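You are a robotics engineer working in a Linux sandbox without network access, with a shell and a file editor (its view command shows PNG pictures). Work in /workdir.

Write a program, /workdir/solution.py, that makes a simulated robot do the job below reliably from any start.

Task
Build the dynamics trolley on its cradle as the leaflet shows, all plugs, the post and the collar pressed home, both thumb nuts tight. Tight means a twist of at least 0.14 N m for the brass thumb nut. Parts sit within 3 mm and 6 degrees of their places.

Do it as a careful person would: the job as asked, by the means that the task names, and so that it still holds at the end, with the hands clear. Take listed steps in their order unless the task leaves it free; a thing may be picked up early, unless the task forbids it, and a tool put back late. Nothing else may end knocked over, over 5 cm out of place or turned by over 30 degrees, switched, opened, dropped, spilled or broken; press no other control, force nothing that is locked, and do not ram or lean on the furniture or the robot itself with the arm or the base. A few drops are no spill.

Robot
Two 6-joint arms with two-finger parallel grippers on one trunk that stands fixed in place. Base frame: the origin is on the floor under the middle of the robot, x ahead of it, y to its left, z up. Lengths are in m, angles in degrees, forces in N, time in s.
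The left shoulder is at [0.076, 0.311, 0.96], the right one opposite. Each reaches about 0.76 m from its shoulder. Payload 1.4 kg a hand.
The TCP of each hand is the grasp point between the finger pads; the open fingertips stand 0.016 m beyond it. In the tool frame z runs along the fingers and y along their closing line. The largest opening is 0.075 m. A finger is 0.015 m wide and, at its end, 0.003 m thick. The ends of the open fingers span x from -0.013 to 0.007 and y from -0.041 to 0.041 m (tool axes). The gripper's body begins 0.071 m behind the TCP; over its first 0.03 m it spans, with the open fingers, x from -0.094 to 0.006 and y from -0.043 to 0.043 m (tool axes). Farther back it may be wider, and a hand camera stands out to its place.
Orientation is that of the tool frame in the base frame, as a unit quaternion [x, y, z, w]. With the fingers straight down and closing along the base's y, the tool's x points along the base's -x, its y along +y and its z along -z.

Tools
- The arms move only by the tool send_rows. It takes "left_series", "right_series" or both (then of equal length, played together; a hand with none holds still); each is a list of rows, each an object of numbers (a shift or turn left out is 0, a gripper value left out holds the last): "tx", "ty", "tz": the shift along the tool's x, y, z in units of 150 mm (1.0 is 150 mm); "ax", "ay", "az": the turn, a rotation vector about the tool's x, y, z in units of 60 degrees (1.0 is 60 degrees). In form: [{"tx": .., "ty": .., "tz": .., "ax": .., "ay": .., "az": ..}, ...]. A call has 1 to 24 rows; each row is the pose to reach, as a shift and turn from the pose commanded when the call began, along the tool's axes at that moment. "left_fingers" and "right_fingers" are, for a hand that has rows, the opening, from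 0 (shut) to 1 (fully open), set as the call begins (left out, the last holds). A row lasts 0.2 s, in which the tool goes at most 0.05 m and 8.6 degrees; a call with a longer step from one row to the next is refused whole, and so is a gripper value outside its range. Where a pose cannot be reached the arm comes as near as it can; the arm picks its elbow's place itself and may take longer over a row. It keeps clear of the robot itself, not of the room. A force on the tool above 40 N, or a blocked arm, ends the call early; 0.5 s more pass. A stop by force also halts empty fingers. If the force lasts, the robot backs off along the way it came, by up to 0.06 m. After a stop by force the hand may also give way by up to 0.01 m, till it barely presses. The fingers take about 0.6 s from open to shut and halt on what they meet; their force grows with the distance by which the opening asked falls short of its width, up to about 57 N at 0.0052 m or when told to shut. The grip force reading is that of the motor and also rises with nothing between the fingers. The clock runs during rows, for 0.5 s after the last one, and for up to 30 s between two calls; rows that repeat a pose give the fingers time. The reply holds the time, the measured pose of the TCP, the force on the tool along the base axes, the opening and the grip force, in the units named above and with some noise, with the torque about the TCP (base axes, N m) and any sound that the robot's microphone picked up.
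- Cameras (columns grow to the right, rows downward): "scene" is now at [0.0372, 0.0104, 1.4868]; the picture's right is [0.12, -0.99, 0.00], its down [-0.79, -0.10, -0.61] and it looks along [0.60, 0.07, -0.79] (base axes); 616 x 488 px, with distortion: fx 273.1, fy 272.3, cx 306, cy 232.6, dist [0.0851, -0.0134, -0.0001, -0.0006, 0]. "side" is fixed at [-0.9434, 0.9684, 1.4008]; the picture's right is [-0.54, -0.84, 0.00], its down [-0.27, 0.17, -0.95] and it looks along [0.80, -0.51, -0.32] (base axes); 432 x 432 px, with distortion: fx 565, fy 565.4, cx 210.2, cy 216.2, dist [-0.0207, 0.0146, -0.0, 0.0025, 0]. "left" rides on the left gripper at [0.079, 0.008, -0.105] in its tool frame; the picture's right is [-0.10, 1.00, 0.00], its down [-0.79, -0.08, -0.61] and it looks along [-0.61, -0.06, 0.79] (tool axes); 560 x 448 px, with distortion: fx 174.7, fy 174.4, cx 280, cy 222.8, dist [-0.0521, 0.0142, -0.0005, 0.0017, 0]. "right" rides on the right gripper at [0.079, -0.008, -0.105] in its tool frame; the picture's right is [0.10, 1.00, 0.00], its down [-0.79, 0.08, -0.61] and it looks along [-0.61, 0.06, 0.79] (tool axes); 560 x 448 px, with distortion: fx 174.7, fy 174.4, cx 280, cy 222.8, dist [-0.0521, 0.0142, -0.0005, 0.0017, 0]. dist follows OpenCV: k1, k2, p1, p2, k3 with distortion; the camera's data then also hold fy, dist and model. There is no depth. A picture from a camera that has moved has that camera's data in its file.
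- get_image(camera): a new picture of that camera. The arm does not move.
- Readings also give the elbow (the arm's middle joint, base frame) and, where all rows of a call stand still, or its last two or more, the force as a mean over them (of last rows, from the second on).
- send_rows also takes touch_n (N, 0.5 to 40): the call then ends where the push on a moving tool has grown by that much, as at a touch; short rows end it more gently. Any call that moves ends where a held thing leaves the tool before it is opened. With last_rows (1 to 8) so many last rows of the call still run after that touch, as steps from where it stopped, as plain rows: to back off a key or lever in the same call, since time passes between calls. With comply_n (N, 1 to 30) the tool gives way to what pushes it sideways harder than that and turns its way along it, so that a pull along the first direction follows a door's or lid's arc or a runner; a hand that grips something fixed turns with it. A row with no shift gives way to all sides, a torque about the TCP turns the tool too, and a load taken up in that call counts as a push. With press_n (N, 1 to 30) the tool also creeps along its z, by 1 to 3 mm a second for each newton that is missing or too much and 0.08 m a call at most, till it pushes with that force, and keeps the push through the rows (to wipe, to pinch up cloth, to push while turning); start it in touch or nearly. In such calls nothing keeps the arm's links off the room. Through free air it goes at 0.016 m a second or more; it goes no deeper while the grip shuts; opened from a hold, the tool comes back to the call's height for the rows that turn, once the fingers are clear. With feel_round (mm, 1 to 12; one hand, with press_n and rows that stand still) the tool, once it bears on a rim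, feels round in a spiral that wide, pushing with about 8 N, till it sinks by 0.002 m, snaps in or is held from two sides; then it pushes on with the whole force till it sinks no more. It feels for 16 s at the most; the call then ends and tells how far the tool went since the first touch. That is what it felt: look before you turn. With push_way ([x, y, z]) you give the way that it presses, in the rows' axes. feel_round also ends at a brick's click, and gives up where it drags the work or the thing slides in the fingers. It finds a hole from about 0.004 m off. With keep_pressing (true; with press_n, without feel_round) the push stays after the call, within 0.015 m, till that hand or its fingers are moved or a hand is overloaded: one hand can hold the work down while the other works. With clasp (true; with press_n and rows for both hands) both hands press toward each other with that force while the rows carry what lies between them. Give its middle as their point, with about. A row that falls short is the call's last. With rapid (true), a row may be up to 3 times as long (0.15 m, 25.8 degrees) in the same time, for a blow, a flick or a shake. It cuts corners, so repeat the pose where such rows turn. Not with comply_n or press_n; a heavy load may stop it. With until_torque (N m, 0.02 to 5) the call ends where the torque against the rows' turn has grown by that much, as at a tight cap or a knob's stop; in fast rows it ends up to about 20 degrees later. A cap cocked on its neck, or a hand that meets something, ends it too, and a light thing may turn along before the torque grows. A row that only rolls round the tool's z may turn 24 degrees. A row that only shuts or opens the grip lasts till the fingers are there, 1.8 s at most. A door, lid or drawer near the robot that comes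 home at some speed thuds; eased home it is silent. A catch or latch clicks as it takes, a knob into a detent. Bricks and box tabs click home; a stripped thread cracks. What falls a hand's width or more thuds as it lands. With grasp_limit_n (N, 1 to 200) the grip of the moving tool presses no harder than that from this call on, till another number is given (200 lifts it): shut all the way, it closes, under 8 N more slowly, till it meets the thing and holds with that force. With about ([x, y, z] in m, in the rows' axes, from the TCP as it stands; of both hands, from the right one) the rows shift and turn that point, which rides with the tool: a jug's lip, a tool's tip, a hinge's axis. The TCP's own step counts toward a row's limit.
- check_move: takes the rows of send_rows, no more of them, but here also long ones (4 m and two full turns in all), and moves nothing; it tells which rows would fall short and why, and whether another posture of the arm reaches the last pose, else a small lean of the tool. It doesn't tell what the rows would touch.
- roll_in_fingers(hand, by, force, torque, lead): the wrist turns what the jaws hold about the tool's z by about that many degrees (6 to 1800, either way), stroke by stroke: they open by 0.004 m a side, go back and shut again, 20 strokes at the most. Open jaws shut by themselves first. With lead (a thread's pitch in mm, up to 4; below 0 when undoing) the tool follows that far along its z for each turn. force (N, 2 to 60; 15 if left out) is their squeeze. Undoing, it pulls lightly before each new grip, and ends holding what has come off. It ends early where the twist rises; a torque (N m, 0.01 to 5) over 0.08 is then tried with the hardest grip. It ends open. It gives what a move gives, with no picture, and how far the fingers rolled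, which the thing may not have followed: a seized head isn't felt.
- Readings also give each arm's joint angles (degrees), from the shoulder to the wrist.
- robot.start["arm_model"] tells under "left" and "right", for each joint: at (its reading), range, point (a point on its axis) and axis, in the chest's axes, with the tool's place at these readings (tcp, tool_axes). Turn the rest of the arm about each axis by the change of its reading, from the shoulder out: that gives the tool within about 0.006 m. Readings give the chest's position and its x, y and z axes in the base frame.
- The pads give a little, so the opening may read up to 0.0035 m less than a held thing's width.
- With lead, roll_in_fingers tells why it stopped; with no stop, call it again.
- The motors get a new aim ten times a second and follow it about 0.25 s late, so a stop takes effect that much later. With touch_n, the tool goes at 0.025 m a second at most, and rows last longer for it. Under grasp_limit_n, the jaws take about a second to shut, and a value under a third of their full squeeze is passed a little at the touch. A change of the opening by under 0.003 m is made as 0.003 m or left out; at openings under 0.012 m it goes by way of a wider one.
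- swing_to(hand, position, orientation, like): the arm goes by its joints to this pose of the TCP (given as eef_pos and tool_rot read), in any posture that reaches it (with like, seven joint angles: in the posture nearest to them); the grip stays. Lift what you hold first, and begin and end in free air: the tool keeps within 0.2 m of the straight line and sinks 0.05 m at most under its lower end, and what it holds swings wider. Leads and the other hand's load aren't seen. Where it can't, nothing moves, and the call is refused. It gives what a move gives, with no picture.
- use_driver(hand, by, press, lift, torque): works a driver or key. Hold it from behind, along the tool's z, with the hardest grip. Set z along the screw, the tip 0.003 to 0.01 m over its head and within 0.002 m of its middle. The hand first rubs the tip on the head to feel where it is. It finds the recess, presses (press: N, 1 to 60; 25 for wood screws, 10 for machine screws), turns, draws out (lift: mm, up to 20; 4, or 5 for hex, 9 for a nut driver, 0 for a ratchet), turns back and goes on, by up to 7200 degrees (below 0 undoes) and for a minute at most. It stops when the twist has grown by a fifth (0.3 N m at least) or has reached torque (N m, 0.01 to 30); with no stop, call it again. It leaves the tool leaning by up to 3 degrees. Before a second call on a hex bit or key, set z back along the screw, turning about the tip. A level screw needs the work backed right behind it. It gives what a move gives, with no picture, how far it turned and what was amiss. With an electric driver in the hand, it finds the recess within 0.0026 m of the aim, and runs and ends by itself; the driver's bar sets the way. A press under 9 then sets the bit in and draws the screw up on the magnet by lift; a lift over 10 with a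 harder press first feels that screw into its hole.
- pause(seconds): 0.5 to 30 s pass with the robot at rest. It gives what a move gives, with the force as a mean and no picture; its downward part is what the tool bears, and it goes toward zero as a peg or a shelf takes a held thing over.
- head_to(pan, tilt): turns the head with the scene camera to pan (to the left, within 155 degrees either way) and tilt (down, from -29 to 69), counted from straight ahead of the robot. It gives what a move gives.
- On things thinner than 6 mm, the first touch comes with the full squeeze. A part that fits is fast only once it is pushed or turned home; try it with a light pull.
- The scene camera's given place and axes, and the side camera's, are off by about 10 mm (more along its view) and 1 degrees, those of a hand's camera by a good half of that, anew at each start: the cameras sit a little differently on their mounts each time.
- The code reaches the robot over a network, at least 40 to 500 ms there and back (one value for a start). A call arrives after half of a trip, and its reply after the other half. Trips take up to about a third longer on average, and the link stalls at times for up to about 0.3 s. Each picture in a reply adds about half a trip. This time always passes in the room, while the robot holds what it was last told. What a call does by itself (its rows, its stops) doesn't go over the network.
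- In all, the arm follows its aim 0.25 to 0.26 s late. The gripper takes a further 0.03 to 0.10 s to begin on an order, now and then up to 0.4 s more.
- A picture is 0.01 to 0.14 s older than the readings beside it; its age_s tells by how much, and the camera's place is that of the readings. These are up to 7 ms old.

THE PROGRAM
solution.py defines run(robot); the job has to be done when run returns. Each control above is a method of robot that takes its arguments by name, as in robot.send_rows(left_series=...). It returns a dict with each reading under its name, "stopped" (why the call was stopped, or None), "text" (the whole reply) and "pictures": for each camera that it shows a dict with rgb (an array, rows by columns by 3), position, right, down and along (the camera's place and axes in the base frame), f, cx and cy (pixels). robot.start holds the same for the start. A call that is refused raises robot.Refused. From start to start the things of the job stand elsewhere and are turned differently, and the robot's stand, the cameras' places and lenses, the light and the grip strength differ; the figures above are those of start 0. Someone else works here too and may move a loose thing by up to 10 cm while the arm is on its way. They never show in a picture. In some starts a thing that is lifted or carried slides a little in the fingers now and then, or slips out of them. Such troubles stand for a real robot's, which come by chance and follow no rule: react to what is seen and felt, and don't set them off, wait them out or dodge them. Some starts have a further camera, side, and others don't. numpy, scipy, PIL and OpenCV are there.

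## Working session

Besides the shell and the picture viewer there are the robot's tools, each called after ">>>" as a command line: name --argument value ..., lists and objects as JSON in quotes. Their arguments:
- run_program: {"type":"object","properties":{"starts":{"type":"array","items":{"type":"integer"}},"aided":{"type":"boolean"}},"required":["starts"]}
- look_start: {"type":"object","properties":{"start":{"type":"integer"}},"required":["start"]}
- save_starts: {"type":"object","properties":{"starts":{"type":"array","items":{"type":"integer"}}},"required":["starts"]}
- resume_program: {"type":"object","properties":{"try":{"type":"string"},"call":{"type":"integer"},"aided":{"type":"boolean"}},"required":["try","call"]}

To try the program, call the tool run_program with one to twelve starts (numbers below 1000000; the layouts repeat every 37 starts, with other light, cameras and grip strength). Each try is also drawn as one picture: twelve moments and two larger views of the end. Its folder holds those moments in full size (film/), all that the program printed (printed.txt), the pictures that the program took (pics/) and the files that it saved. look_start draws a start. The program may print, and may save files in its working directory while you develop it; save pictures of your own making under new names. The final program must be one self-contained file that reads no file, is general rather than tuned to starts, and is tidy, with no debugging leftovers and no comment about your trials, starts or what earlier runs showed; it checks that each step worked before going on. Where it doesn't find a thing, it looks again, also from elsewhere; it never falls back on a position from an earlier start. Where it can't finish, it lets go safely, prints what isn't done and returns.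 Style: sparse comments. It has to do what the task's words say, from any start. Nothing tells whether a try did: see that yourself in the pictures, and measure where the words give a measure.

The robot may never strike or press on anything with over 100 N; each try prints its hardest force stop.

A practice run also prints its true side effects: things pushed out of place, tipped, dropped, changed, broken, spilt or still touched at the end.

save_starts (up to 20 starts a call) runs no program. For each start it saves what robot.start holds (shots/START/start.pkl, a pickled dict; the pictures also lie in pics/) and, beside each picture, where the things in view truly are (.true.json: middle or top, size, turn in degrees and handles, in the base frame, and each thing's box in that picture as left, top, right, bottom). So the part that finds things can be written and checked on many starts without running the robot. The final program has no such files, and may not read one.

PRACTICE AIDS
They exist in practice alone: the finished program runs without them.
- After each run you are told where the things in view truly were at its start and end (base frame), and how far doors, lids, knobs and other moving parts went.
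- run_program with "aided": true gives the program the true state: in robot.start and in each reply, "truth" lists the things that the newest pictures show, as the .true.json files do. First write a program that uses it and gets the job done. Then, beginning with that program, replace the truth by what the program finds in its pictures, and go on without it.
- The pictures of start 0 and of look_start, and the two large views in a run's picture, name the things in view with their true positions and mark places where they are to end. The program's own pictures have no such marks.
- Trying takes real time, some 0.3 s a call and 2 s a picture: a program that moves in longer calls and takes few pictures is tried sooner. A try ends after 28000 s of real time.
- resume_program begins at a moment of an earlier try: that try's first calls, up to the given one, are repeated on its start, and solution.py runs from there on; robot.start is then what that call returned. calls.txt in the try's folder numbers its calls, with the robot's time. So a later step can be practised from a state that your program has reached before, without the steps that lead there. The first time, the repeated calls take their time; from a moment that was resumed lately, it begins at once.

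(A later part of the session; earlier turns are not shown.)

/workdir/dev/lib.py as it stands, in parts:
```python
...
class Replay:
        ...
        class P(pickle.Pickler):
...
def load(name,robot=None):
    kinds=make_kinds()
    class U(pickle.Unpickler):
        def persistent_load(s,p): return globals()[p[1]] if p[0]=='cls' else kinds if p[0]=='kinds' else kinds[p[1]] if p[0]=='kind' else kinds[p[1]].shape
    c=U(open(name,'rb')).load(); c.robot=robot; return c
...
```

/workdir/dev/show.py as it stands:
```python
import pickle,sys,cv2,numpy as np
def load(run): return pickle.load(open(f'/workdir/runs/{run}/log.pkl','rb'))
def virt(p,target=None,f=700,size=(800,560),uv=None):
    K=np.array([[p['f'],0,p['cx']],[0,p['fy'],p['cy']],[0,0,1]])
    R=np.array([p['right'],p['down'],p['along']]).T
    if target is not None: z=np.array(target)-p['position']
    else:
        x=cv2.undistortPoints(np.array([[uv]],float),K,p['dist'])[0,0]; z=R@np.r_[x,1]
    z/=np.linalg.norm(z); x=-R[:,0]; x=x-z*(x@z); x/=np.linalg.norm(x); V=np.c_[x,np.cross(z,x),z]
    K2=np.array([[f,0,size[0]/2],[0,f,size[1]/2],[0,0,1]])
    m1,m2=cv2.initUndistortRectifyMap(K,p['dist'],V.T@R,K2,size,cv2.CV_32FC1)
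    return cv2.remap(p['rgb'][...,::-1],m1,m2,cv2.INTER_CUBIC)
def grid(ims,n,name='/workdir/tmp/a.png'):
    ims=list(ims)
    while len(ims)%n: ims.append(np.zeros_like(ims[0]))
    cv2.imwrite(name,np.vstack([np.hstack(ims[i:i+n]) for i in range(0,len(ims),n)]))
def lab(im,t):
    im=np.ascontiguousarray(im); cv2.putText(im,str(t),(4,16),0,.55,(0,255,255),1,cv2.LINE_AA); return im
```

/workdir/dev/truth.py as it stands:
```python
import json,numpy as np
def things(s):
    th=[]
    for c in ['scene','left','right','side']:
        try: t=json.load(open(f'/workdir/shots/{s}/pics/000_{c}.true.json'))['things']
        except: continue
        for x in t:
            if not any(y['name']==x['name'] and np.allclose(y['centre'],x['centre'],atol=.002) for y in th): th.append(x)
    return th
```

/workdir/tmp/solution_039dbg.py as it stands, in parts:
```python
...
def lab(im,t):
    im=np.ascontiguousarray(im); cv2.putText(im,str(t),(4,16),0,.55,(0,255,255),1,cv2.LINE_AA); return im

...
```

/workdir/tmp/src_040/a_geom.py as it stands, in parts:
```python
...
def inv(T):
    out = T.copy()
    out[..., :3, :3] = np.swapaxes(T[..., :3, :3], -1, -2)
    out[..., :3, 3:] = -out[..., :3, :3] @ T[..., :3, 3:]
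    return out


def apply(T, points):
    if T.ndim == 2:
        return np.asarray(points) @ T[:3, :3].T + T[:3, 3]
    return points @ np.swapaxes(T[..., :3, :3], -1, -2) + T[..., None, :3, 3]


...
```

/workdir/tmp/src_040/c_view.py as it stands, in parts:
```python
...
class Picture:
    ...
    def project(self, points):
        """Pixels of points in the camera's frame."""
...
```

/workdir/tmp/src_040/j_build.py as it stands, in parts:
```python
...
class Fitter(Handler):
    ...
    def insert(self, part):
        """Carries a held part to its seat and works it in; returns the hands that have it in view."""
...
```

>>> run_program --starts '[260,261,262,264,265,267,268,276]' --aided true

```text
start 260: the program ran to its end; ended at 1837 s after 1139 calls; force stops 0; side effects: none; picture: runs/040_start260/film.png
truly, at the start (base frame, m): wheel set middle [0.32, 0.366, 0.785], turned -87.0 degrees; wheel set middle [0.323, 0.288, 0.785], turned -87.0 degrees; ballast block middle [0.43, 0.355, 0.772], turned -87.0 degrees; trolley deck middle [0.498, 0.298, 0.779], turned -87.0 degrees; brass mass middle [0.381, -0.284, 0.776], turned -176.0 degrees; brass mass middle [0.387, -0.364, 0.776], turned -176.0 degrees; red mass middle [0.393, -0.444, 0.777], turned -176.0 degrees; timing card middle [0.521, -0.354, 0.789], turned -86.0 degrees; axle keeper middle [0.243, 0.181, 0.749], turned 71.0 degrees; brass thumb nut middle [0.305, -0.285, 0.769], turned -176.0 degrees; axle keeper middle [0.357, 0.209, 0.764], turned -87.0 degrees; brass thumb nut middle [0.31, -0.35, 0.769], turned -176.0 degrees; mass post middle [0.318, -0.455, 0.778], turned -176.0 degrees; grip collar middle [0.315, -0.405, 0.769], turned -176.0 degrees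; card clip middle [0.45, -0.274, 0.773], turned -86.0 degrees; red buffer middle [0.462, -0.433, 0.766], turned -86.0 degrees
truly, at the end (base frame, m): wheel set middle [0.437, -0.138, 0.786], turned 90.0 degrees; wheel set middle [0.438, 0.038, 0.786], turned -90.0 degrees; ballast block middle [0.438, -0.049, 0.789], turned -90.0 degrees; trolley deck middle [0.437, -0.049, 0.812], turned -90.0 degrees; brass mass middle [0.381, -0.283, 0.776], turned -176.0 degrees; brass mass middle [0.387, -0.363, 0.776], turned -176.0 degrees; red mass middle [0.393, -0.443, 0.777], turned -176.0 degrees; timing card middle [0.437, 0.041, 0.86], turned 90.0 degrees; axle keeper middle [0.438, 0.039, 0.792], turned 90.0 degrees; brass thumb nut middle [0.438, 0.002, 0.824], turned 119.0 degrees; axle keeper middle [0.437, -0.138, 0.792], turned -90.0 degrees; brass thumb nut middle [0.437, -0.102, 0.824], turned -167.0 degrees; mass post middle [0.31, -0.442, 0.783], turned -170.0 degrees; grip collar middle [0.315, -0.404, 0.769], turned -176.0 degrees; card clip middle [0.437, 0.041, 0.827], turned -90.0 degrees; red buffer middle [0.437, -0.179, 0.796], turned -90.0 degrees
Fitting the ballast, attempt 1: dropped on purpose.
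Fitting the keeper, attempt 1: the left arm fell short.
Fitting the keeper, attempt 2: dropped on purpose.
Fitting the deck, attempt 1: dropped on purpose.
Fitting the nut, attempt 1: dropped on purpose.
Fitting the post, attempt 1: dropped on purpose.
Fitting the post, attempt 2: the post was not found.
Fitting the post, attempt 3: the right fingers missed the post.
Fitting the post, attempt 4: the right fingers missed the post.
Fitting the post, attempt 5: the right fingers missed the post.
Fitting the post, attempt 6: no grip brings the post to its place.
Fitting the clip, attempt 1: dropped on purpose.
failed: {'post'}
The trolley is built.

start 261: the program ran to its end; ended at 2456 s after 1308 calls; force stops 0; side effects: tr hitch on the floor; picture: runs/040_start261/film.png
truly, at the start (base frame, m): wheel set middle [0.524, 0.461, 0.785], turned -93.0 degrees; wheel set middle [0.519, 0.384, 0.785], turned -93.0 degrees; ballast block middle [0.632, 0.439, 0.772], turned -93.0 degrees; trolley deck middle [0.694, 0.375, 0.779], turned -93.0 degrees; brass mass middle [0.499, -0.173, 0.776], turned 176.0 degrees; brass mass middle [0.493, -0.253, 0.776], turned 176.0 degrees; red mass middle [0.488, -0.333, 0.777], turned 176.0 degrees; timing card middle [0.628, -0.262, 0.789], turned -94.0 degrees; axle keeper middle [0.484, 0.305, 0.764], turned -93.0 degrees; brass thumb nut middle [0.424, -0.163, 0.769], turned 176.0 degrees; axle keeper middle [0.544, 0.301, 0.764], turned -93.0 degrees; brass thumb nut middle [0.42, -0.228, 0.769], turned 176.0 degrees; mass post middle [0.413, -0.333, 0.778], turned 176.0 degrees; grip collar middle [0.416, -0.283, 0.769], turned 176.0 degrees; card clip middle [0.569, -0.173, 0.773], turned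 -94.0 degrees; red buffer middle [0.559, -0.332, 0.766], turned -94.0 degrees
truly, at the end (base frame, m): wheel set middle [0.588, -0.038, 0.786], turned 90.0 degrees; wheel set middle [0.589, 0.138, 0.786], turned -90.0 degrees; ballast block middle [0.589, 0.05, 0.789], turned -90.0 degrees; trolley deck middle [0.588, 0.051, 0.812], turned -91.0 degrees; brass mass middle [0.526, -0.146, 0.776], turned 176.0 degrees; brass mass middle [0.519, -0.226, 0.776], turned 174.0 degrees; red mass middle [0.51, -0.305, 0.777], turned 174.0 degrees; timing card middle [0.653, -0.245, 0.789], turned -96.0 degrees; axle keeper middle [0.589, 0.138, 0.792], turned -90.0 degrees; brass thumb nut middle [0.588, 0.102, 0.824], turned -129.0 degrees; axle keeper middle [0.588, -0.038, 0.792], turned -90.0 degrees; brass thumb nut middle [0.588, -0.002, 0.824], turned -172.0 degrees; mass post middle [0.475, -0.601, 0.746], turned -119.0 degrees; grip collar middle [0.431, -0.266, 0.769], turned 177.0 degrees; card clip middle [0.59, 0.14, 0.828], turned 89.0 degrees; red buffer middle [0.588, -0.079, 0.796], turned -90.0 degrees
e, attempt 5: the left fingers missed the tow eye.
Fitting the tow eye, attempt 6: the left fingers missed the tow eye.
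Fitting the buffer, attempt 1: dropped on purpose.
Fitting the post, attempt 1: dropped on purpose.
Fitting the post, attempt 2: the right fingers missed the post.
Fitting the post, attempt 3: the right fingers missed the post.
Fitting the post, attempt 4: the post was not found.
Fitting the post, attempt 5: the right fingers do not get to the post.
Fitting the post, attempt 6: the right fingers missed the post.
Fitting the clip, attempt 1: the right fingers missed the clip.
Fitting the clip, attempt 2: the clip is not where it was.
Fitting the clip, attempt 3: dropped on purpose.
Fitting the clip, attempt 4: the clip is not where it was.
Fitting the card, attempt 1: no hand can shift the board.
Fitting the card, attempt 2: no hand can shift the board.
Fitting the card, attempt 3: no hand can shift the board.
Fitting the card, attempt 4: no grip brings the card to its place.
Fitting the card, attempt 5: no grip brings the card to its place.
Fitting the card, attempt 6: no grip brings the card to its place.
failed: {'tow eye', 'card', 'post'}
The trolley is built.

start 262: the program ran to its end; ended at 2716 s after 1812 calls; force stops 0; side effects: none; picture: runs/040_start262/film.png
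truly, at the start (base frame, m): wheel set middle [0.386, 0.495, 0.785], turned -92.0 degrees; wheel set middle [0.384, 0.417, 0.785], turned -92.0 degrees; ballast block middle [0.496, 0.476, 0.772], turned -92.0 degrees; trolley deck middle [0.559, 0.415, 0.779], turned -92.0 degrees; brass mass middle [0.427, -0.147, 0.776], turned -174.0 degrees; brass mass middle [0.435, -0.227, 0.776], turned -174.0 degrees; red mass middle [0.444, -0.306, 0.777], turned -174.0 degrees; timing card middle [0.57, -0.212, 0.789], turned -84.0 degrees; axle keeper middle [0.292, 0.38, 0.749], turned -90.0 degrees; brass thumb nut middle [0.352, -0.15, 0.769], turned -174.0 degrees; axle keeper middle [0.405, 0.571, 0.749], turned -172.0 degrees; brass thumb nut middle [0.359, -0.215, 0.769], turned -174.0 degrees; mass post middle [0.37, -0.319, 0.778], turned -174.0 degrees; grip collar middle [0.364, -0.27, 0.769], turned -174.0 degrees; card clip middle [0.496, -0.135, 0.773], turned -84.0 degrees; red buffer middle [0.513, -0.293, 0.766], turned -84.0 degrees
truly, at the end (base frame, m): wheel set middle [0.487, 0.012, 0.786], turned 90.0 degrees; wheel set middle [0.487, 0.188, 0.786], turned 90.0 degrees; ballast block middle [0.487, 0.1, 0.789], turned -90.0 degrees; trolley deck middle [0.487, 0.099, 0.812], turned -90.0 degrees; brass mass middle [0.487, 0.099, 0.823], turned -150.0 degrees; brass mass middle [0.486, 0.099, 0.83], turned -28.0 degrees; red mass middle [0.486, 0.099, 0.839], turned -127.0 degrees; timing card middle [0.486, 0.19, 0.86], turned -90.0 degrees; axle keeper middle [0.487, 0.012, 0.792], turned 90.0 degrees; brass thumb nut middle [0.487, 0.152, 0.824], turned 6.0 degrees; axle keeper middle [0.487, 0.188, 0.792], turned -90.0 degrees; brass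 thumb nut middle [0.487, 0.048, 0.824], turned -156.0 degrees; mass post middle [0.487, 0.099, 0.835], turned -57.0 degrees; grip collar middle [0.487, 0.099, 0.852], turned -110.0 degrees; card clip middle [0.486, 0.189, 0.827], turned -90.0 degrees; red buffer middle [0.487, -0.03, 0.795], turned -90.0 degrees
Fitting the ballast, attempt 1: dropped on purpose.
Fitting the ballast, attempt 2: the ballast is not home.
Fitting the ballast, attempt 3: the left fingers do not get to the ballast.
Fitting the keeper, attempt 1: dropped on purpose.
Fitting the keeper, attempt 1: the hands cannot meet at the keeper.
Fitting the tow eye, attempt 1: dropped on purpose.
Fitting the buffer, attempt 1: dropped on purpose.
Fitting the deck, attempt 1: dropped on purpose.
Fitting the nut, attempt 1: dropped on purpose.
Fitting the post, attempt 1: dropped on purpose.
Fitting the brass mass, attempt 1: dropped on purpose.
Fitting the clip, attempt 1: dropped on purpose.
Fitting the collar, attempt 1: dropped on purpose.
failed: set()
The trolley is built.

start 264: the program ran to its end; ended at 3537 s after 2385 calls; force stops 0; side effects: none; picture: runs/040_start264/film.png
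truly, at the start (base frame, m): wheel set middle [0.398, 0.3, 0.785], turned -75.0 degrees; wheel set middle [0.418, 0.225, 0.785], turned -75.0 degrees; ballast block middle [0.508, 0.313, 0.772], turned -75.0 degrees; trolley deck middle [0.586, 0.272, 0.779], turned -75.0 degrees; brass mass middle [0.481, -0.326, 0.776], turned -179.0 degrees; brass mass middle [0.483, -0.406, 0.776], turned -179.0 degrees; red mass middle [0.484, -0.486, 0.777], turned -179.0 degrees; timing card middle [0.617, -0.404, 0.789], turned -89.0 degrees; axle keeper middle [0.41, 0.139, 0.764], turned -75.0 degrees; brass thumb nut middle [0.406, -0.323, 0.769], turned -179.0 degrees; axle keeper middle [0.314, 0.338, 0.749], turned -138.0 degrees; brass thumb nut middle [0.407, -0.388, 0.769], turned -179.0 degrees; mass post middle [0.409, -0.492, 0.778], turned -179.0 degrees; grip collar middle [0.408, -0.442, 0.769], turned -179.0 degrees; card clip middle [0.551, -0.32, 0.773], turned -89.0 degrees; red buffer middle [0.554, -0.479, 0.766], turned -89.0 degrees
truly, at the end (base frame, m): wheel set middle [0.538, -0.188, 0.786], turned -90.0 degrees; wheel set middle [0.538, -0.012, 0.786], turned -90.0 degrees; ballast block middle [0.538, -0.1, 0.789], turned -90.0 degrees; trolley deck middle [0.537, -0.099, 0.812], turned -91.0 degrees; brass mass middle [0.481, -0.326, 0.776], turned -179.0 degrees; brass mass middle [0.483, -0.406, 0.776], turned -179.0 degrees; red mass middle [0.484, -0.485, 0.777], turned -179.0 degrees; timing card middle [0.618, -0.403, 0.789], turned -89.0 degrees; axle keeper middle [0.538, -0.188, 0.792], turned -90.0 degrees; brass thumb nut middle [0.538, -0.048, 0.824], turned -149.0 degrees; axle keeper middle [0.538, -0.011, 0.792], turned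 90.0 degrees; brass thumb nut middle [0.538, -0.152, 0.824], turned -47.0 degrees; mass post middle [0.41, -0.492, 0.778], turned 142.0 degrees; grip collar middle [0.409, -0.442, 0.769], turned -179.0 degrees; card clip middle [0.538, -0.009, 0.827], turned -91.0 degrees; red buffer middle [0.537, -0.229, 0.796], turned -90.0 degrees
e keeper, attempt 1: the keeper does not go in.
Fitting the keeper, attempt 2: the keeper does not go in.
Fitting the keeper, attempt 1: dropped on purpose.
Fitting the tow eye, attempt 1: dropped on purpose.
Fitting the buffer, attempt 1: the right fingers do not get to the buffer.
Fitting the deck, attempt 1: dropped on purpose.
Fitting the nut, attempt 1: dropped on purpose.
Fitting the post, attempt 1: dropped on purpose.
Fitting the post, attempt 2: the right fingers missed the post.
Fitting the post, attempt 3: the right fingers missed the post.
Fitting the post, attempt 4: the right fingers missed the post.
Fitting the post, attempt 5: no grip brings the post to its place.
Fitting the post, attempt 6: no grip brings the post to its place.
Fitting the clip, attempt 1: dropped on purpose.
Fitting the card, attempt 1: no hand can shift the board.
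Fitting the card, attempt 2: no hand can shift the board.
Fitting the card, attempt 3: no hand can shift the board.
Fitting the card, attempt 4: no hand can shift the board.
Fitting the card, attempt 5: no hand can shift the board.
Fitting the card, attempt 6: no hand can shift the board.
failed: {'post', 'card'}
The trolley is built.

start 265: the program ran to its end; ended at 2515 s after 1472 calls; force stops 0; side effects: none; picture: runs/040_start265/film.png
truly, at the start (base frame, m): wheel set middle [0.423, 0.441, 0.785], turned -90.0 degrees; wheel set middle [0.423, 0.363, 0.785], turned -90.0 degrees; ballast block middle [0.533, 0.425, 0.772], turned -90.0 degrees; trolley deck middle [0.598, 0.365, 0.779], turned -90.0 degrees; brass mass middle [0.473, -0.185, 0.776], turned 180.0 degrees; brass mass middle [0.473, -0.265, 0.776], turned 180.0 degrees; red mass middle [0.473, -0.345, 0.777], turned 180.0 degrees; timing card middle [0.608, -0.265, 0.789], turned -90.0 degrees; axle keeper middle [0.403, 0.508, 0.749], turned -149.0 degrees; brass thumb nut middle [0.398, -0.18, 0.769], turned 180.0 degrees; axle keeper middle [0.549, 0.221, 0.749], turned -167.0 degrees; brass thumb nut middle [0.398, -0.245, 0.769], turned 180.0 degrees; mass post middle [0.398, -0.35, 0.778], turned 180.0 degrees; grip collar middle [0.398, -0.3, 0.769], turned 180.0 degrees; card clip middle [0.543, -0.18, 0.773], turned -90.0 degrees; red buffer middle [0.543, -0.34, 0.766], turned -90.0 degrees
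truly, at the end (base frame, m): wheel set middle [0.537, -0.038, 0.786], turned 90.0 degrees; wheel set middle [0.538, 0.137, 0.786], turned 90.0 degrees; ballast block middle [0.538, 0.05, 0.789], turned -90.0 degrees; trolley deck middle [0.537, 0.049, 0.812], turned -90.0 degrees; brass mass middle [0.473, -0.185, 0.776], turned -180.0 degrees; brass mass middle [0.473, -0.265, 0.776], turned -180.0 degrees; red mass middle [0.473, -0.345, 0.777], turned 180.0 degrees; timing card middle [0.608, -0.265, 0.789], turned -90.0 degrees; axle keeper middle [0.538, 0.138, 0.792], turned -90.0 degrees; brass thumb nut middle [0.538, 0.102, 0.824], turned -124.0 degrees; axle keeper middle [0.537, -0.039, 0.792], turned -90.0 degrees; brass thumb nut middle [0.538, -0.002, 0.824], turned -171.0 degrees; mass post middle [0.444, -0.337, 0.768], turned 158.0 degrees; grip collar middle [0.303, -0.233, 0.747], turned -72.0 degrees; card clip middle [0.538, 0.139, 0.827], turned 90.0 degrees; red buffer middle [0.537, -0.08, 0.795], turned -90.0 degrees
Fitting the ballast, attempt 1: dropped on purpose.
Fitting the keeper, attempt 1: dropped on purpose.
Fitting the tow eye, attempt 1: dropped on purpose.
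Fitting the buffer, attempt 1: dropped on purpose.
Fitting the deck, attempt 1: dropped on purpose.
Fitting the nut, attempt 1: dropped on purpose.
Fitting the post, attempt 1: dropped on purpose.
Fitting the post, attempt 2: the right fingers missed the post.
Fitting the post, attempt 3: no grip brings the post to its place.
Fitting the post, attempt 4: no grip brings the post to its place.
Fitting the post, attempt 5: no grip brings the post to its place.
Fitting the post, attempt 6: no grip brings the post to its place.
Fitting the clip, attempt 1: dropped on purpose.
Fitting the card, attempt 1: no hand can shift the board.
Fitting the card, attempt 2: no hand can shift the board.
Fitting the card, attempt 3: no hand can shift the board.
Fitting the card, attempt 4: no hand can shift the board.
Fitting the card, attempt 5: no hand can shift the board.
Fitting the card, attempt 6: no hand can shift the board.
failed: {'card', 'post'}
The trolley is built.

start 267: the program ran to its end; ended at 2574 s after 1529 calls; force stops 0; side effects: tr nut0 on the floor; tr nut1 on the floor; tr deck on the floor; tr clip on the floor; picture: runs/040_start267/film.png
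truly, at the start (base frame, m): wheel set middle [0.378, 0.466, 0.785], turned -94.0 degrees; wheel set middle [0.373, 0.388, 0.785], turned -94.0 degrees; ballast block middle [0.487, 0.443, 0.772], turned -94.0 degrees; trolley deck middle [0.548, 0.379, 0.779], turned -94.0 degrees; brass mass middle [0.395, -0.198, 0.776], turned -169.0 degrees; brass mass middle [0.409, -0.276, 0.776], turned -169.0 degrees; red mass middle [0.424, -0.355, 0.777], turned -169.0 degrees; timing card middle [0.542, -0.252, 0.789], turned -79.0 degrees; axle keeper middle [0.338, 0.309, 0.764], turned -94.0 degrees; brass thumb nut middle [0.32, -0.206, 0.769], turned -169.0 degrees; axle keeper middle [0.398, 0.305, 0.764], turned -94.0 degrees; brass thumb nut middle [0.332, -0.27, 0.769], turned -169.0 degrees; mass post middle [0.351, -0.374, 0.778], turned -169.0 degrees; grip collar middle [0.342, -0.324, 0.769], turned -169.0 degrees; card clip middle [0.463, -0.18, 0.773], turned -79.0 degrees; red buffer middle [0.492, -0.337, 0.766], turned -79.0 degrees
truly, at the end (base frame, m): wheel set middle [0.489, -0.038, 0.786], turned 90.0 degrees; wheel set middle [0.488, 0.138, 0.786], turned 90.0 degrees; ballast block middle [0.488, 0.049, 0.789], turned -90.0 degrees; trolley deck middle [0.002, 0.561, 0.023], turned 82.0 degrees; brass mass middle [0.395, -0.198, 0.776], turned -169.0 degrees; brass mass middle [0.409, -0.276, 0.776], turned -169.0 degrees; red mass middle [0.425, -0.354, 0.777], turned -172.0 degrees; timing card middle [0.542, -0.252, 0.789], turned -79.0 degrees; axle keeper middle [0.488, 0.138, 0.792], turned 90.0 degrees; brass thumb nut middle [-0.782, 0.239, 0.007], turned 69.0 degrees; axle keeper middle [0.488, -0.038, 0.792], turned 90.0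 degrees; brass thumb nut middle [0.282, 0.424, 0.007], turned -34.0 degrees; mass post middle [0.047, 0.186, 0.052], turned 19.0 degrees; grip collar middle [0.342, -0.324, 0.769], turned -169.0 degrees; card clip middle [-0.026, 0.474, 0.016], turned -99.0 degrees; red buffer middle [0.488, -0.08, 0.796], turned -90.0 degrees
 set, attempt 1: dropped on purpose.
Fitting the wheel set, attempt 1: the left arm fell short.
Fitting the ballast, attempt 1: dropped on purpose.
Fitting the keeper, attempt 1: dropped on purpose.
Fitting the tow eye, attempt 1: dropped on purpose.
Fitting the tow eye, attempt 2: the tow eye cannot be set in with this grip.
Fitting the buffer, attempt 1: dropped on purpose.
Fitting the deck, attempt 1: dropped on purpose.
Fitting the nut, attempt 1: dropped on purpose.
Fitting the post, attempt 1: dropped on purpose.
Fitting the post, attempt 2: the post does not go in.
Fitting the post, attempt 3: no grip brings the post to its place.
Fitting the post, attempt 4: the left fingers missed the post.
Fitting the post, attempt 5: no grip brings the post to its place.
Fitting the post, attempt 6: the right arm has no free way.
Fitting the clip, attempt 1: dropped on purpose.
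Fitting the clip, attempt 2: the clip is not home.
Fitting the clip, attempt 3: the left arm is held up.
Fitting the clip, attempt 4: the left arm is held up.
Fitting the clip, attempt 5: the clip touches too soon.
Fitting the clip, attempt 6: the clip was not found.
failed: {'clip', 'post'}
The trolley is built.

start 268: the program ran to its end; ended at 2221 s after 1325 calls; force stops 0; side effects: tr post on the floor; picture: runs/040_start268/film.png
truly, at the start (base frame, m): wheel set middle [0.448, 0.379, 0.785], turned -91.0 degrees; wheel set middle [0.446, 0.301, 0.785], turned -91.0 degrees; ballast block middle [0.557, 0.36, 0.772], turned -91.0 degrees; trolley deck middle [0.621, 0.299, 0.779], turned -91.0 degrees; brass mass middle [0.504, -0.232, 0.776], turned -173.0 degrees; brass mass middle [0.514, -0.312, 0.776], turned -173.0 degrees; red mass middle [0.525, -0.391, 0.777], turned -173.0 degrees; timing card middle [0.648, -0.294, 0.789], turned -83.0 degrees; axle keeper middle [0.414, 0.221, 0.764], turned -91.0 degrees; brass thumb nut middle [0.429, -0.237, 0.769], turned -173.0 degrees; axle keeper middle [0.431, 0.163, 0.749], turned 175.0 degrees; brass thumb nut middle [0.437, -0.301, 0.769], turned -173.0 degrees; mass post middle [0.451, -0.405, 0.778], turned -173.0 degrees; grip collar middle [0.444, -0.356, 0.769], turned -173.0 degrees; card clip middle [0.573, -0.218, 0.773], turned -83.0 degrees; red buffer middle [0.593, -0.376, 0.766], turned -83.0 degrees
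truly, at the end (base frame, m): wheel set middle [0.589, -0.089, 0.786], turned -90.0 degrees; wheel set middle [0.589, 0.087, 0.786], turned -90.0 degrees; ballast block middle [0.589, -0.001, 0.789], turned -90.0 degrees; trolley deck middle [0.588, 0.0, 0.812], turned -91.0 degrees; brass mass middle [0.504, -0.232, 0.776], turned -173.0 degrees; brass mass middle [0.514, -0.311, 0.776], turned -173.0 degrees; red mass middle [0.524, -0.39, 0.777], turned -173.0 degrees; timing card middle [0.648, -0.294, 0.789], turned -83.0 degrees; axle keeper middle [0.588, -0.088, 0.792], turned 90.0 degrees; brass thumb nut middle [0.589, 0.051, 0.824], turned -127.0 degrees; axle keeper middle [0.589, 0.087, 0.792], turned -90.0 degrees; brass thumb nut middle [0.588, -0.053, 0.824], turned -150.0 degrees; mass post middle [0.073, -0.299, 0.006], turned -105.0 degrees; grip collar middle [0.444, -0.355, 0.769], turned -173.0 degrees; card clip middle [0.591, 0.09, 0.828], turned -91.0 degrees; red buffer middle [0.588, -0.13, 0.796], turned -90.0 degrees
Fitting the ballast, attempt 1: dropped on purpose.
Fitting the keeper, attempt 1: dropped on purpose.
Fitting the keeper, attempt 1: dropped on purpose.
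Fitting the tow eye, attempt 1: dropped on purpose.
Fitting the tow eye, attempt 2: the hands cannot meet at the tow eye.
Fitting the tow eye, attempt 3: the tow eye cannot be set in with this grip.
Fitting the buffer, attempt 1: dropped on purpose.
Fitting the post, attempt 1: dropped on purpose.
Fitting the post, attempt 2: the right fingers missed the post.
Fitting the post, attempt 3: no grip brings the post to its place.
Fitting the post, attempt 4: the post was not found.
Fitting the post, attempt 5: the post was not found.
Fitting the post, attempt 6: the post was not found.
Fitting the clip, attempt 1: dropped on purpose.
Fitting the card, attempt 1: no hand can shift the board.
Fitting the card, attempt 2: no hand can shift the board.
Fitting the card, attempt 3: no hand can shift the board.
Fitting the card, attempt 4: no hand can shift the board.
Fitting the card, attempt 5: no hand can shift the board.
Fitting the card, attempt 6: no hand can shift the board.
failed: {'card', 'post'}
The trolley is built.

start 276: the program ran to its end; ended at 1930 s after 1168 calls; force stops 2, the hardest at 40 N; side effects: tr post on the floor; picture: runs/040_start276/film.png
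truly, at the start (base frame, m): wheel set middle [0.465, 0.494, 0.785], turned -93.0 degrees; wheel set middle [0.461, 0.416, 0.785], turned -93.0 degrees; ballast block middle [0.574, 0.473, 0.772], turned -93.0 degrees; trolley deck middle [0.636, 0.41, 0.779], turned -93.0 degrees; brass mass middle [0.445, -0.132, 0.776], turned -176.0 degrees; brass mass middle [0.45, -0.211, 0.776], turned -176.0 degrees; red mass middle [0.455, -0.291, 0.777], turned -176.0 degrees; timing card middle [0.584, -0.203, 0.789], turned -86.0 degrees; axle keeper middle [0.427, 0.337, 0.764], turned -93.0 degrees; brass thumb nut middle [0.369, -0.131, 0.769], turned -176.0 degrees; axle keeper middle [0.487, 0.334, 0.764], turned -93.0 degrees; brass thumb nut middle [0.374, -0.196, 0.769], turned -176.0 degrees; mass post middle [0.38, -0.301, 0.778], turned -176.0 degrees; grip collar middle [0.377, -0.251, 0.769], turned -176.0 degrees; card clip middle [0.514, -0.122, 0.773], turned -86.0 degrees; red buffer middle [0.524, -0.281, 0.766], turned -86.0 degrees
truly, at the end (base frame, m): wheel set middle [0.538, 0.011, 0.786], turned 90.0 degrees; wheel set middle [0.539, 0.187, 0.786], turned -91.0 degrees; ballast block middle [0.538, 0.099, 0.789], turned -90.0 degrees; trolley deck middle [0.538, 0.1, 0.812], turned -91.0 degrees; brass mass middle [0.445, -0.126, 0.776], turned -178.0 degrees; brass mass middle [0.448, -0.205, 0.776], turned -178.0 degrees; red mass middle [0.451, -0.285, 0.777], turned -178.0 degrees; timing card middle [0.583, -0.2, 0.789], turned -88.0 degrees; axle keeper middle [0.539, 0.187, 0.792], turned -90.0 degrees; brass thumb nut middle [0.539, 0.152, 0.824], turned -105.0 degrees; axle keeper middle [0.538, 0.011, 0.792], turned 90.0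 degrees; brass thumb nut middle [0.538, 0.047, 0.824], turned 164.0 degrees; mass post middle [0.508, -0.021, 0.006], turned -48.0 degrees; grip collar middle [0.375, -0.244, 0.769], turned -178.0 degrees; card clip middle [0.54, 0.19, 0.827], turned -91.0 degrees; red buffer middle [0.537, -0.03, 0.795], turned -90.0 degrees
ts limit at 40 N (the readings are from after the stop); the commanded pose is now the measured one.
Fitting the wheel set, attempt 2: dropped on purpose.
Fitting the ballast, attempt 1: dropped on purpose.
Fitting the tow eye, attempt 1: dropped on purpose.
Fitting the tow eye, attempt 2: the tow eye cannot be set in with this grip.
Fitting the buffer, attempt 1: dropped on purpose.
Fitting the deck, attempt 1: dropped on purpose.
Fitting the post, attempt 1: dropped on purpose.
Fitting the post, attempt 2: the right fingers missed the post.
Fitting the post, attempt 3: the right fingers missed the post.
Fitting the post, attempt 4: the right fingers missed the post.
Fitting the post, attempt 5: the right fingers missed the post.
Fitting the post, attempt 6: the right fingers missed the post.
Fitting the card, attempt 1: no hand can shift the board.
Fitting the card, attempt 2: no hand can shift the board.
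Fitting the card, attempt 3: no hand can shift the board.
Fitting the card, attempt 4: no hand can shift the board.
Fitting the card, attempt 5: no hand can shift the board.
Fitting the card, attempt 6: no hand can shift the board.
failed: {'card', 'post'}
The trolley is built.
```

```bash
cd /workdir && for s in 260 261 264 265; do echo == $s; awk '/DROP post/{p=1} p{print} /FAILED post|DONE.*post/{if(p)exit}' runs/040_start$s/log.txt | grep -v "^Fitting\|settle\|look [lr] " | cut -c1-150 | head -48; done
```

```text
== 260
#801 1222s DROP post [0 -3 -11] [317 -458 798]
#805 1227s TROUBLE Trouble dropped on purpose grasp2891<pick_up2542<bring2573<fit2649<act2798
#814 1241s   pins post kept
#814 1241s inspect post [407.0 -674.0 758.0] -0.05 [428.0 -653.0 751.2][0.0 0.0 36.9]
#818 1250s   pins post kept
#818 1250s inspect post [325.4 -467.0 758.0] 0.17 [311.6 -433.8 760.9][0.0 -0.1 -60.4]
#824 1265s   pins post kept
#824 1265s inspect post [710.0 -185.0 758.0] 0.00 [721.6 -200.8 745.5][-58.6 -69.2 -20.8]
#831 1281s   pins post kept
#831 1281s inspect post [272.0 760.0 758.0] 0.00 [225.0 763.2 742.6][-109.9 25.7 -113.8]
#835 1288s   pins post kept
#835 1288s inspect post [212.0 760.0 758.0] 0.00 [198.8 761.8 743.5][-113.0 27.2 -111.9]
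#842 1302s   pins post kept
#842 1302s inspect post [401.0 -653.0 758.0] -0.11 [436.8 -622.7 743.2][-8.4 -91.4 34.0]
#846 1310s   pins post kept
#846 1310s inspect post [383.0 -629.0 758.0] -0.06 [407.5 -621.0 750.7][0.0 0.0 36.9]
#849 1315s TROUBLE Trouble the post was not found search1557<refind1573<bring2570<fit2649<act2798
#857 1327s   pins post kept
#857 1327s inspect post [323.0 -410.0 758.0] 0.34 [301.2 -406.3 787.0][4.1 1.0 35.4]
#861 1337s   pins post kept
#861 1337s inspect post [325.4 -467.1 758.0] 0.17 [310.1 -433.8 760.9][-0.0 -0.1 -90.4]
#865 1347s   pins post kept
#865 1347s inspect post [392.0 -479.0 758.0] 0.39 [420.0 -489.3 764.3][-15.9 -89.5 26.6]
#869 1358s   pins post kept
#869 1358s inspect post [377.0 -452.0 758.0] 0.36 [392.2 -422.9 771.8][-1.3 0.6 36.8]
#876 1372s   pins post kept
#876 1372s inspect post [284.0 760.0 758.0] 0.00 [246.7 765.6 742.4][-111.8 23.9 -110.9]
#880 1380s   pins post kept
#880 1380s inspect post [239.0 763.0 758.0] 0.00 [243.2 758.4 742.9][-111.9 24.9 -111.4]
#887 1394s   pins post kept
#887 1394s inspect post [395.0 -650.0 758.0] -0.08 [416.2 -628.8 749.8][0.0 0.0 36.9]
#891 1403s   pins post kept
#891 1403s inspect post [707.0 -185.0 758.0] 0.15 [644.8 -158.5 887.0][56.9 170.8 0.0]
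#899 1420s   pins post kept
#899 1420s inspect post [407.0 -674.0 758.0] -0.04 [424.0 -657.0 782.6][56.9 170.8 0.0]
#903 1429s   pins post kept
#903 1429s inspect post [392.0 -479.0 758.0] 0.39 [406.3 -490.4 764.5][-16.4 -89.0 26.2]
#903 1429s PLAN post 4.5 [('r', 11, 57)] 1s
#906 1437s   TRUTH mass post [-80 49 20] [0.31, -0.444, 0.784] -171.0 32
#915 1448s   closed 0.0/11.2 [-3.7 -0.4 -0.2][0.5 -0.5 -0.9]
#915 1448s TROUBLE Trouble the right fingers missed the post shut1845<close_on1869<close_on2835<grasp1887<grasp2879<pick_up2542<bring2573<fit2649<act2
#926 1467s   pins post kept
#926 1467s inspect post [419.0 -446.0 758.0] 0.47 [423.1 -433.2 784.1][-50.0 -74.3 -10.9]
#926 1467s PLAN post 4.5 [('r', 11, 68)] 1s
#928 1474s   TRUTH mass post [-101 -20 -1] [0.31, -0.442, 0.783] -171.0 33
#939 1487s   closed 0.0/11.2 [-1.1 -0.2 0.7][-0.3 -0.5 0.6]
#939 1487s TROUBLE Trouble the right fingers missed the post shut1845<close_on1869<close_on2835<grasp1887<grasp2879<pick_up2542<bring2573<fit2649<act2
#950 1507s   pins post kept
== 261
#782 1398s DROP post [-2 -3 -7] [413 -334 803]
#786 1403s TROUBLE Trouble dropped on purpose grasp2891<pick_up2542<bring2573<fit2649<act2798
#793 1415s   TRUTH brass mass [26 27 -0] [0.526, -0.146, 0.776] 176.0 0
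#793 1415s   TRUTH red mass [20 27 -2] [0.51, -0.305, 0.777] 174.0 0
#793 1415s   TRUTH timing card [23 19 -2] [0.653, -0.242, 0.789] -96.0 5
#793 1415s   TRUTH grip collar [12 18 -1] [0.43, -0.265, 0.769] 177.0 0
#793 1415s   TRUTH card clip [26 24 -1] [0.596, -0.148, 0.773] -96.0 0
#795 1420s   pins post kept
#795 1420s inspect post [383.0 -359.0 758.0] 0.39 [426.2 -344.6 768.9][-23.5 -88.2 19.1]
#799 1429s   pins post kept
#799 1429s inspect post [426.3 -342.4 758.0] 0.75 [446.2 -351.7 769.1][-25.1 -87.9 17.4]
#799 1429s PLAN post 10.1 [('r', 11, 19), ('l', 11, 89)] 1s
#801 1434s   TRUTH mass post [45 -251 -23] [0.475, -0.601, 0.746] -119.0 90
#808 1443s   closed 0.0/11.2 [-1.1 -0.4 -2.3][0.0 -0.1 0.1]
#808 1443s TROUBLE Trouble the right fingers missed the post shut1845<close_on1869<close_on2835<grasp1887<grasp2879<pick_up2542<bring2573<fit2649<act2
#819 1462s   pins post kept
#819 1462s inspect post [380.0 -356.0 758.0] 0.63 [384.6 -304.1 769.4][48.9 -91.5 83.2]
#819 1462s PLAN post 5.8 [('r', 11, 41)] 1s
#821 1469s   TRUTH mass post [92 -281 -23] [0.475, -0.601, 0.746] -119.0 90
#830 1480s   closed 0.0/11.2 [0.8 -0.5 -0.4][0.2 0.2 0.4]
#830 1480s TROUBLE Trouble the right fingers missed the post shut1845<close_on1869<close_on2835<grasp1887<grasp2879<pick_up2542<bring2573<fit2649<act2
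#842 1505s   pins post kept
#842 1505s inspect post [383.0 -227.0 758.0] 0.45 [392.5 -258.0 767.8][-82.6 -46.7 -52.0]
#847 1516s   pins post kept
#847 1516s inspect post [388.0 -325.6 758.0] 0.13 [404.0 -309.3 809.0][56.9 170.8 -0.0]
#851 1527s   pins post kept
#851 1527s inspect post [380.0 -263.0 758.0] 0.17 [391.2 -257.1 746.5][51.1 -89.5 86.2]
#857 1542s   pins post kept
#857 1542s inspect post [416.0 -368.0 758.0] 0.26 [392.1 -279.6 769.4][48.9 -91.5 83.2]
#865 1560s   pins post kept
#865 1560s inspect post [392.0 610.0 758.0] -0.04 [413.1 593.0 753.6][0.0 0.0 36.9]
#869 1568s   pins post kept
#869 1568s inspect post [389.0 -641.0 758.0] 0.25 [396.8 -671.9 746.0][-110.7 17.5 -106.9]
#874 1582s   pins post kept
#874 1582s inspect post [395.0 640.0 758.0] -0.03 [368.0 656.2 786.6][56.9 170.8 -0.0]
#883 1604s   pins post kept
#883 1604s inspect post [383.0 -356.0 758.0] 0.32 [382.6 -277.1 769.4][48.9 -91.5 83.2]
#888 1618s   pins post kept
#888 1618s inspect post [458.0 -368.0 758.0] 0.00 [449.6 -373.2 767.5][-23.8 -87.3 18.4]
#896 1638s   pins post kept
#896 1638s inspect post [422.0 625.0 758.0] 0.04 [439.0 606.4 786.6][56.9 170.8 -0.0]
#900 1647s   pins post kept
#900 1647s inspect post [497.0 -272.0 758.0] 0.20 [529.0 -254.1 767.5][-31.2 -84.6 10.6]
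#905 1662s   pins post kept
#905 1662s inspect post [383.0 -227.0 758.0] 0.17 [403.2 -208.2 787.0][56.9 170.8 -0.0]
#905 1662s TROUBLE Trouble the post was not found search1557<refind1573<bring2570<fit2649<act2798
#917 1691s   pins post kept
#917 1691s inspect post [494.0 -275.0 758.0] 0.39 [496.6 -295.0 767.8][-101.5 -15.0 -83.1]
== 264
#2121 3038s DROP post [-0 2 -8] [410 -492 805]
#2125 3044s TROUBLE Trouble dropped on purpose grasp2891<pick_up2542<bring2573<fit2649<act2798
#2135 3063s   pins post kept
#2135 3063s inspect post [431.0 -524.0 758.0] 0.75 [414.5 -535.7 768.3][-114.9 28.9 -110.5]
#2135 3063s PLAN post 9.7 [('r', 11, 59), ('l', 11, 60)] 1s
#2138 3073s   TRUTH mass post [-21 43 11] [0.41, -0.493, 0.778] 142.0 0
#2150 3089s   closed 0.0/11.2 [-3.8 0.1 -0.4][0.6 0.4 -0.3]
#2150 3089s TROUBLE Trouble the right fingers missed the post shut1845<close_on1869<close_on2835<grasp1887<grasp2879<pick_up2542<bring2573<fit2649<act
#2162 3112s   pins post kept
#2162 3112s inspect post [431.0 -524.0 758.0] 0.11 [414.2 -483.5 766.5][33.3 -92.8 71.8]
#2166 3119s   pins post kept
#2166 3119s inspect post [435.8 -542.6 758.0] 0.79 [423.9 -550.9 766.5][-21.9 -88.0 20.4]
#2166 3119s PLAN post 3.4 [('r', 11, 70)] 0s
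#2169 3128s   TRUTH mass post [3 59 10] [0.41, -0.492, 0.778] 142.0 0
#2180 3143s   closed 0.0/11.2 [-0.4 0.6 -0.0][1.0 0.9 -0.3]
#2180 3143s TROUBLE Trouble the right fingers missed the post shut1845<close_on1869<close_on2835<grasp1887<grasp2879<pick_up2542<bring2573<fit2649<act
#2192 3166s   pins post kept
#2192 3166s inspect post [431.0 -524.0 758.0] 0.80 [410.9 -541.4 769.5][-24.0 -92.3 19.0]
#2192 3166s PLAN post 4.8 [('r', 11, 76)] 0s
#2195 3175s   TRUTH mass post [15 49 10] [0.41, -0.492, 0.778] 142.0 0
#2207 3190s   closed 0.0/11.2 [-0.9 0.6 0.4][0.1 1.0 0.1]
#2207 3190s TROUBLE Trouble the right fingers missed the post shut1845<close_on1869<close_on2835<grasp1887<grasp2879<pick_up2542<bring2573<fit2649<act
#2219 3216s   pins post kept
#2219 3216s inspect post [431.0 -524.0 758.0] 0.22 [432.3 -532.5 767.6][-111.9 27.9 -113.1]
#2224 3231s   pins post kept
#2224 3231s inspect post [399.5 -548.4 758.0] 0.84 [427.7 -530.2 744.9][-20.9 -87.4 21.6]
#2224 3231s PLAN post inf [] 1s
#2224 3231s TROUBLE Trouble no grip brings the post to its place pick_up2541<bring2573<fit2649<act2798
#2235 3256s   pins post kept
#2235 3256s inspect post [431.0 -524.0 758.0] 0.33 [427.9 -533.9 744.7][-24.7 -86.3 17.8]
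#2239 3264s   pins post kept
#2239 3264s inspect post [404.8 -521.0 758.0] 0.60 [430.3 -534.8 745.2][-24.8 -86.7 17.6]
#2239 3264s PLAN post inf [] 1s
#2239 3264s TROUBLE Trouble no grip brings the post to its place pick_up2541<bring2573<fit2649<act2798
#2239 3264s FAILED post
== 265
#1185 1916s DROP post [-3 -7 -7] [390 -358 797]
#1189 1922s TROUBLE Trouble dropped on purpose grasp2891<pick_up2542<bring2573<fit2649<act2798
#1198 1939s   pins post kept
#1198 1939s inspect post [416.0 -386.0 758.0] 0.54 [379.5 -392.5 764.3][-112.2 29.2 -114.4]
#1198 1939s PLAN post 7.7 [('r', 11, 15)] 1s
#1200 1944s   TRUTH mass post [-2 38 29] [0.394, -0.357, 0.791] -180.0 0
#1208 1955s   closed 0.0/11.2 [0.1 -0.1 -1.0][0.0 0.6 0.1]
#1208 1955s TROUBLE Trouble the right fingers missed the post shut1845<close_on1869<close_on2835<grasp1887<grasp2879<pick_up2542<bring2573<fit2649<act
#1220 1978s   TRUTH grip collar [-92 67 -19] [0.303, -0.233, 0.747] -72.0 180
#1220 1978s   pins post kept
#1220 1978s inspect post [413.0 -383.0 758.0] 0.26 [374.4 -401.6 759.6][-108.9 19.7 -112.1]
#1224 1990s   pins post kept
#1224 1990s inspect post [397.5 -396.5 758.0] 0.30 [419.0 -395.6 742.8][-25.0 -86.8 17.2]
#1228 2001s   pins post kept
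#1228 2001s inspect post [836.0 82.0 758.0] 0.00 [847.6 66.2 745.5][-58.6 -69.2 -20.8]
#1232 2011s   pins post kept
#1232 2011s inspect post [278.0 -395.0 758.0] 0.00 [231.7 -388.4 742.8][-117.5 21.6 -103.1]
#1242 2037s   pins post kept
#1242 2037s inspect post [440.0 -353.0 758.0] 0.65 [437.3 -353.9 764.8][-91.8 -34.7 -64.8]
#1242 2037s PLAN post inf [] 1s
#1242 2037s TROUBLE Trouble no grip brings the post to its place pick_up2541<bring2573<fit2649<act2798
#1252 2059s   pins post kept
#1252 2059s inspect post [404.0 -305.0 758.0] 0.04 [385.1 -263.2 778.5][51.1 -89.5 86.2]
#1257 2074s   pins post kept
#1257 2074s inspect post [446.9 -341.5 758.0] 0.43 [440.6 -361.5 764.6][-90.2 -35.1 -64.7]
#1262 2089s   pins post kept
#1262 2089s inspect post [299.0 -230.0 758.0] 0.43 [287.5 -202.4 742.7][70.5 -83.8 99.8]
#1267 2104s   pins post kept
#1267 2104s inspect post [500.0 -368.0 758.0] 0.42 [439.1 -359.6 764.7][-91.7 -33.4 -66.6]
#1274 2122s   pins post kept
#1274 2122s inspect post [452.0 -323.0 758.0] 0.43 [440.8 -361.4 764.8][-91.7 -34.8 -64.6]
#1280 2139s   pins post kept
#1280 2139s inspect post [836.0 82.0 758.0] 0.00 [847.6 66.2 745.5][-58.6 -69.2 -20.8]
#1288 2163s   pins post kept
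#1288 2163s inspect post [437.0 -356.0 758.0] 0.43 [440.7 -359.7 765.3][-90.4 -35.5 -64.1]
#1295 2181s   pins post kept
#1295 2181s inspect post [452.0 -323.0 758.0] 0.45 [440.9 -359.9 765.2][-89.7 -35.5 -64.3]
#1295 2181s PLAN post inf [] 1s
#1295 2181s TROUBLE Trouble no grip brings the post to its place pick_up2541<bring2573<fit2649<act2798
#1304 2199s   pins post kept
#1304 2199s inspect post [401.0 -305.0 758.0] 0.03 [387.4 -336.6 777.5][-70.8 -58.8 -36.4]
#1308 2209s   pins post kept
#1308 2209s inspect post [450.5 -347.8 758.0] 0.49 [441.3 -350.3 764.5][-90.7 -35.2 -64.6]
#1308 2209s PLAN post inf [] 1s
#1308 2209s TROUBLE Trouble no grip brings the post to its place pick_up2541<bring2573<fit2649<act2798
#1317 2228s   pins post kept
#1317 2228s inspect post [398.0 -305.0 758.0] 0.03 [415.5 -295.7 785.0][-0.0 -0.0 36.9]
#1322 2242s   pins post kept
```

```bash
cd /workdir/tmp && cat raw.py; cat > pv.py <<'E'
# crops of the true post in raw pictures: python3 pv.py RUN:first-last ...
import sys; sys.path.insert(0,'/workdir/dev')
from lib import *
ims=[]
for a in sys.argv[2:]:
    run,rng=a.split(':'); lo,hi=map(int,rng.split('-')); d=glob.glob('/workdir/runs/040_start'+run)[0]
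    for f in sorted(glob.glob(d+'/raw/*.pkl')):
        n=int(f[-8:-4])
        if lo<=n<=hi:
            r=pickle.load(open(f,'rb')); (cam,p),=r['pictures'].items(); P=Picture(p)
            t=[t for t in r.get('truth',[]) if t['name']=='mass post']
            if not t: print(run,n,cam,'not in view'); continue
            t=t[0]; uv=P.project(apply(inv(P.stated),np.array(t['centre'])*1000)); R=32 if cam=='scene' else 64
            if 'box' in t and isinstance(t['box'],list): uv=np.array(t['box']).reshape(2,2).mean(0)
            u,v=np.clip(uv,R,P.size-R).astype(int)
            im=cv2.resize(np.clip(P.rgb[v-R:v+R,u-R:u+R,::-1],0,255).astype(np.uint8),(320,320),interpolation=cv2.INTER_CUBIC)
            if cam!='scene': im=cv2.rotate(im,cv2.ROTATE_180)
            ims.append(lab(np.ascontiguousarray(im),f"{run} {n} {cam[0]} t{t['tilt']}"))
            if len(ims)==1: print(t)
grid(ims,int(sys.argv[1]))
E
OMP_NUM_THREADS=1 python3 pv.py 6 260:806-818 261:787-799 264:2126-2138 265:1190-1200 265:1236-1242
```

```text
import sys; sys.path.insert(0,'/workdir/dev')
from show import grid,lab
import cv2,glob,pickle,numpy as np
ims=[]
for a in sys.argv[2:]:
    run,ns=a.split(':')
    for n in ns.split(','):
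        r=pickle.load(open(f'/workdir/runs/{run}/raw/{int(n):04d}.pkl','rb'))
        for k,p in r['pictures'].items():
            im=np.ascontiguousarray(np.asarray(p['rgb'])[...,::-1]).astype(np.uint8)
            if k!='scene': im=cv2.rotate(im,cv2.ROTATE_180)
            ims.append(lab(cv2.resize(im,(560,448)),f'{n} {k}'))
grid(ims,int(sys.argv[1]))
{'name': 'mass post', 'centre': [0.31, -0.444, 0.784], 'size': [0.012, 0.012, 0.059], 'yaw': -171.0, 'tilt': 32, 'foot_top_z': [0.754, 0.813]}
```

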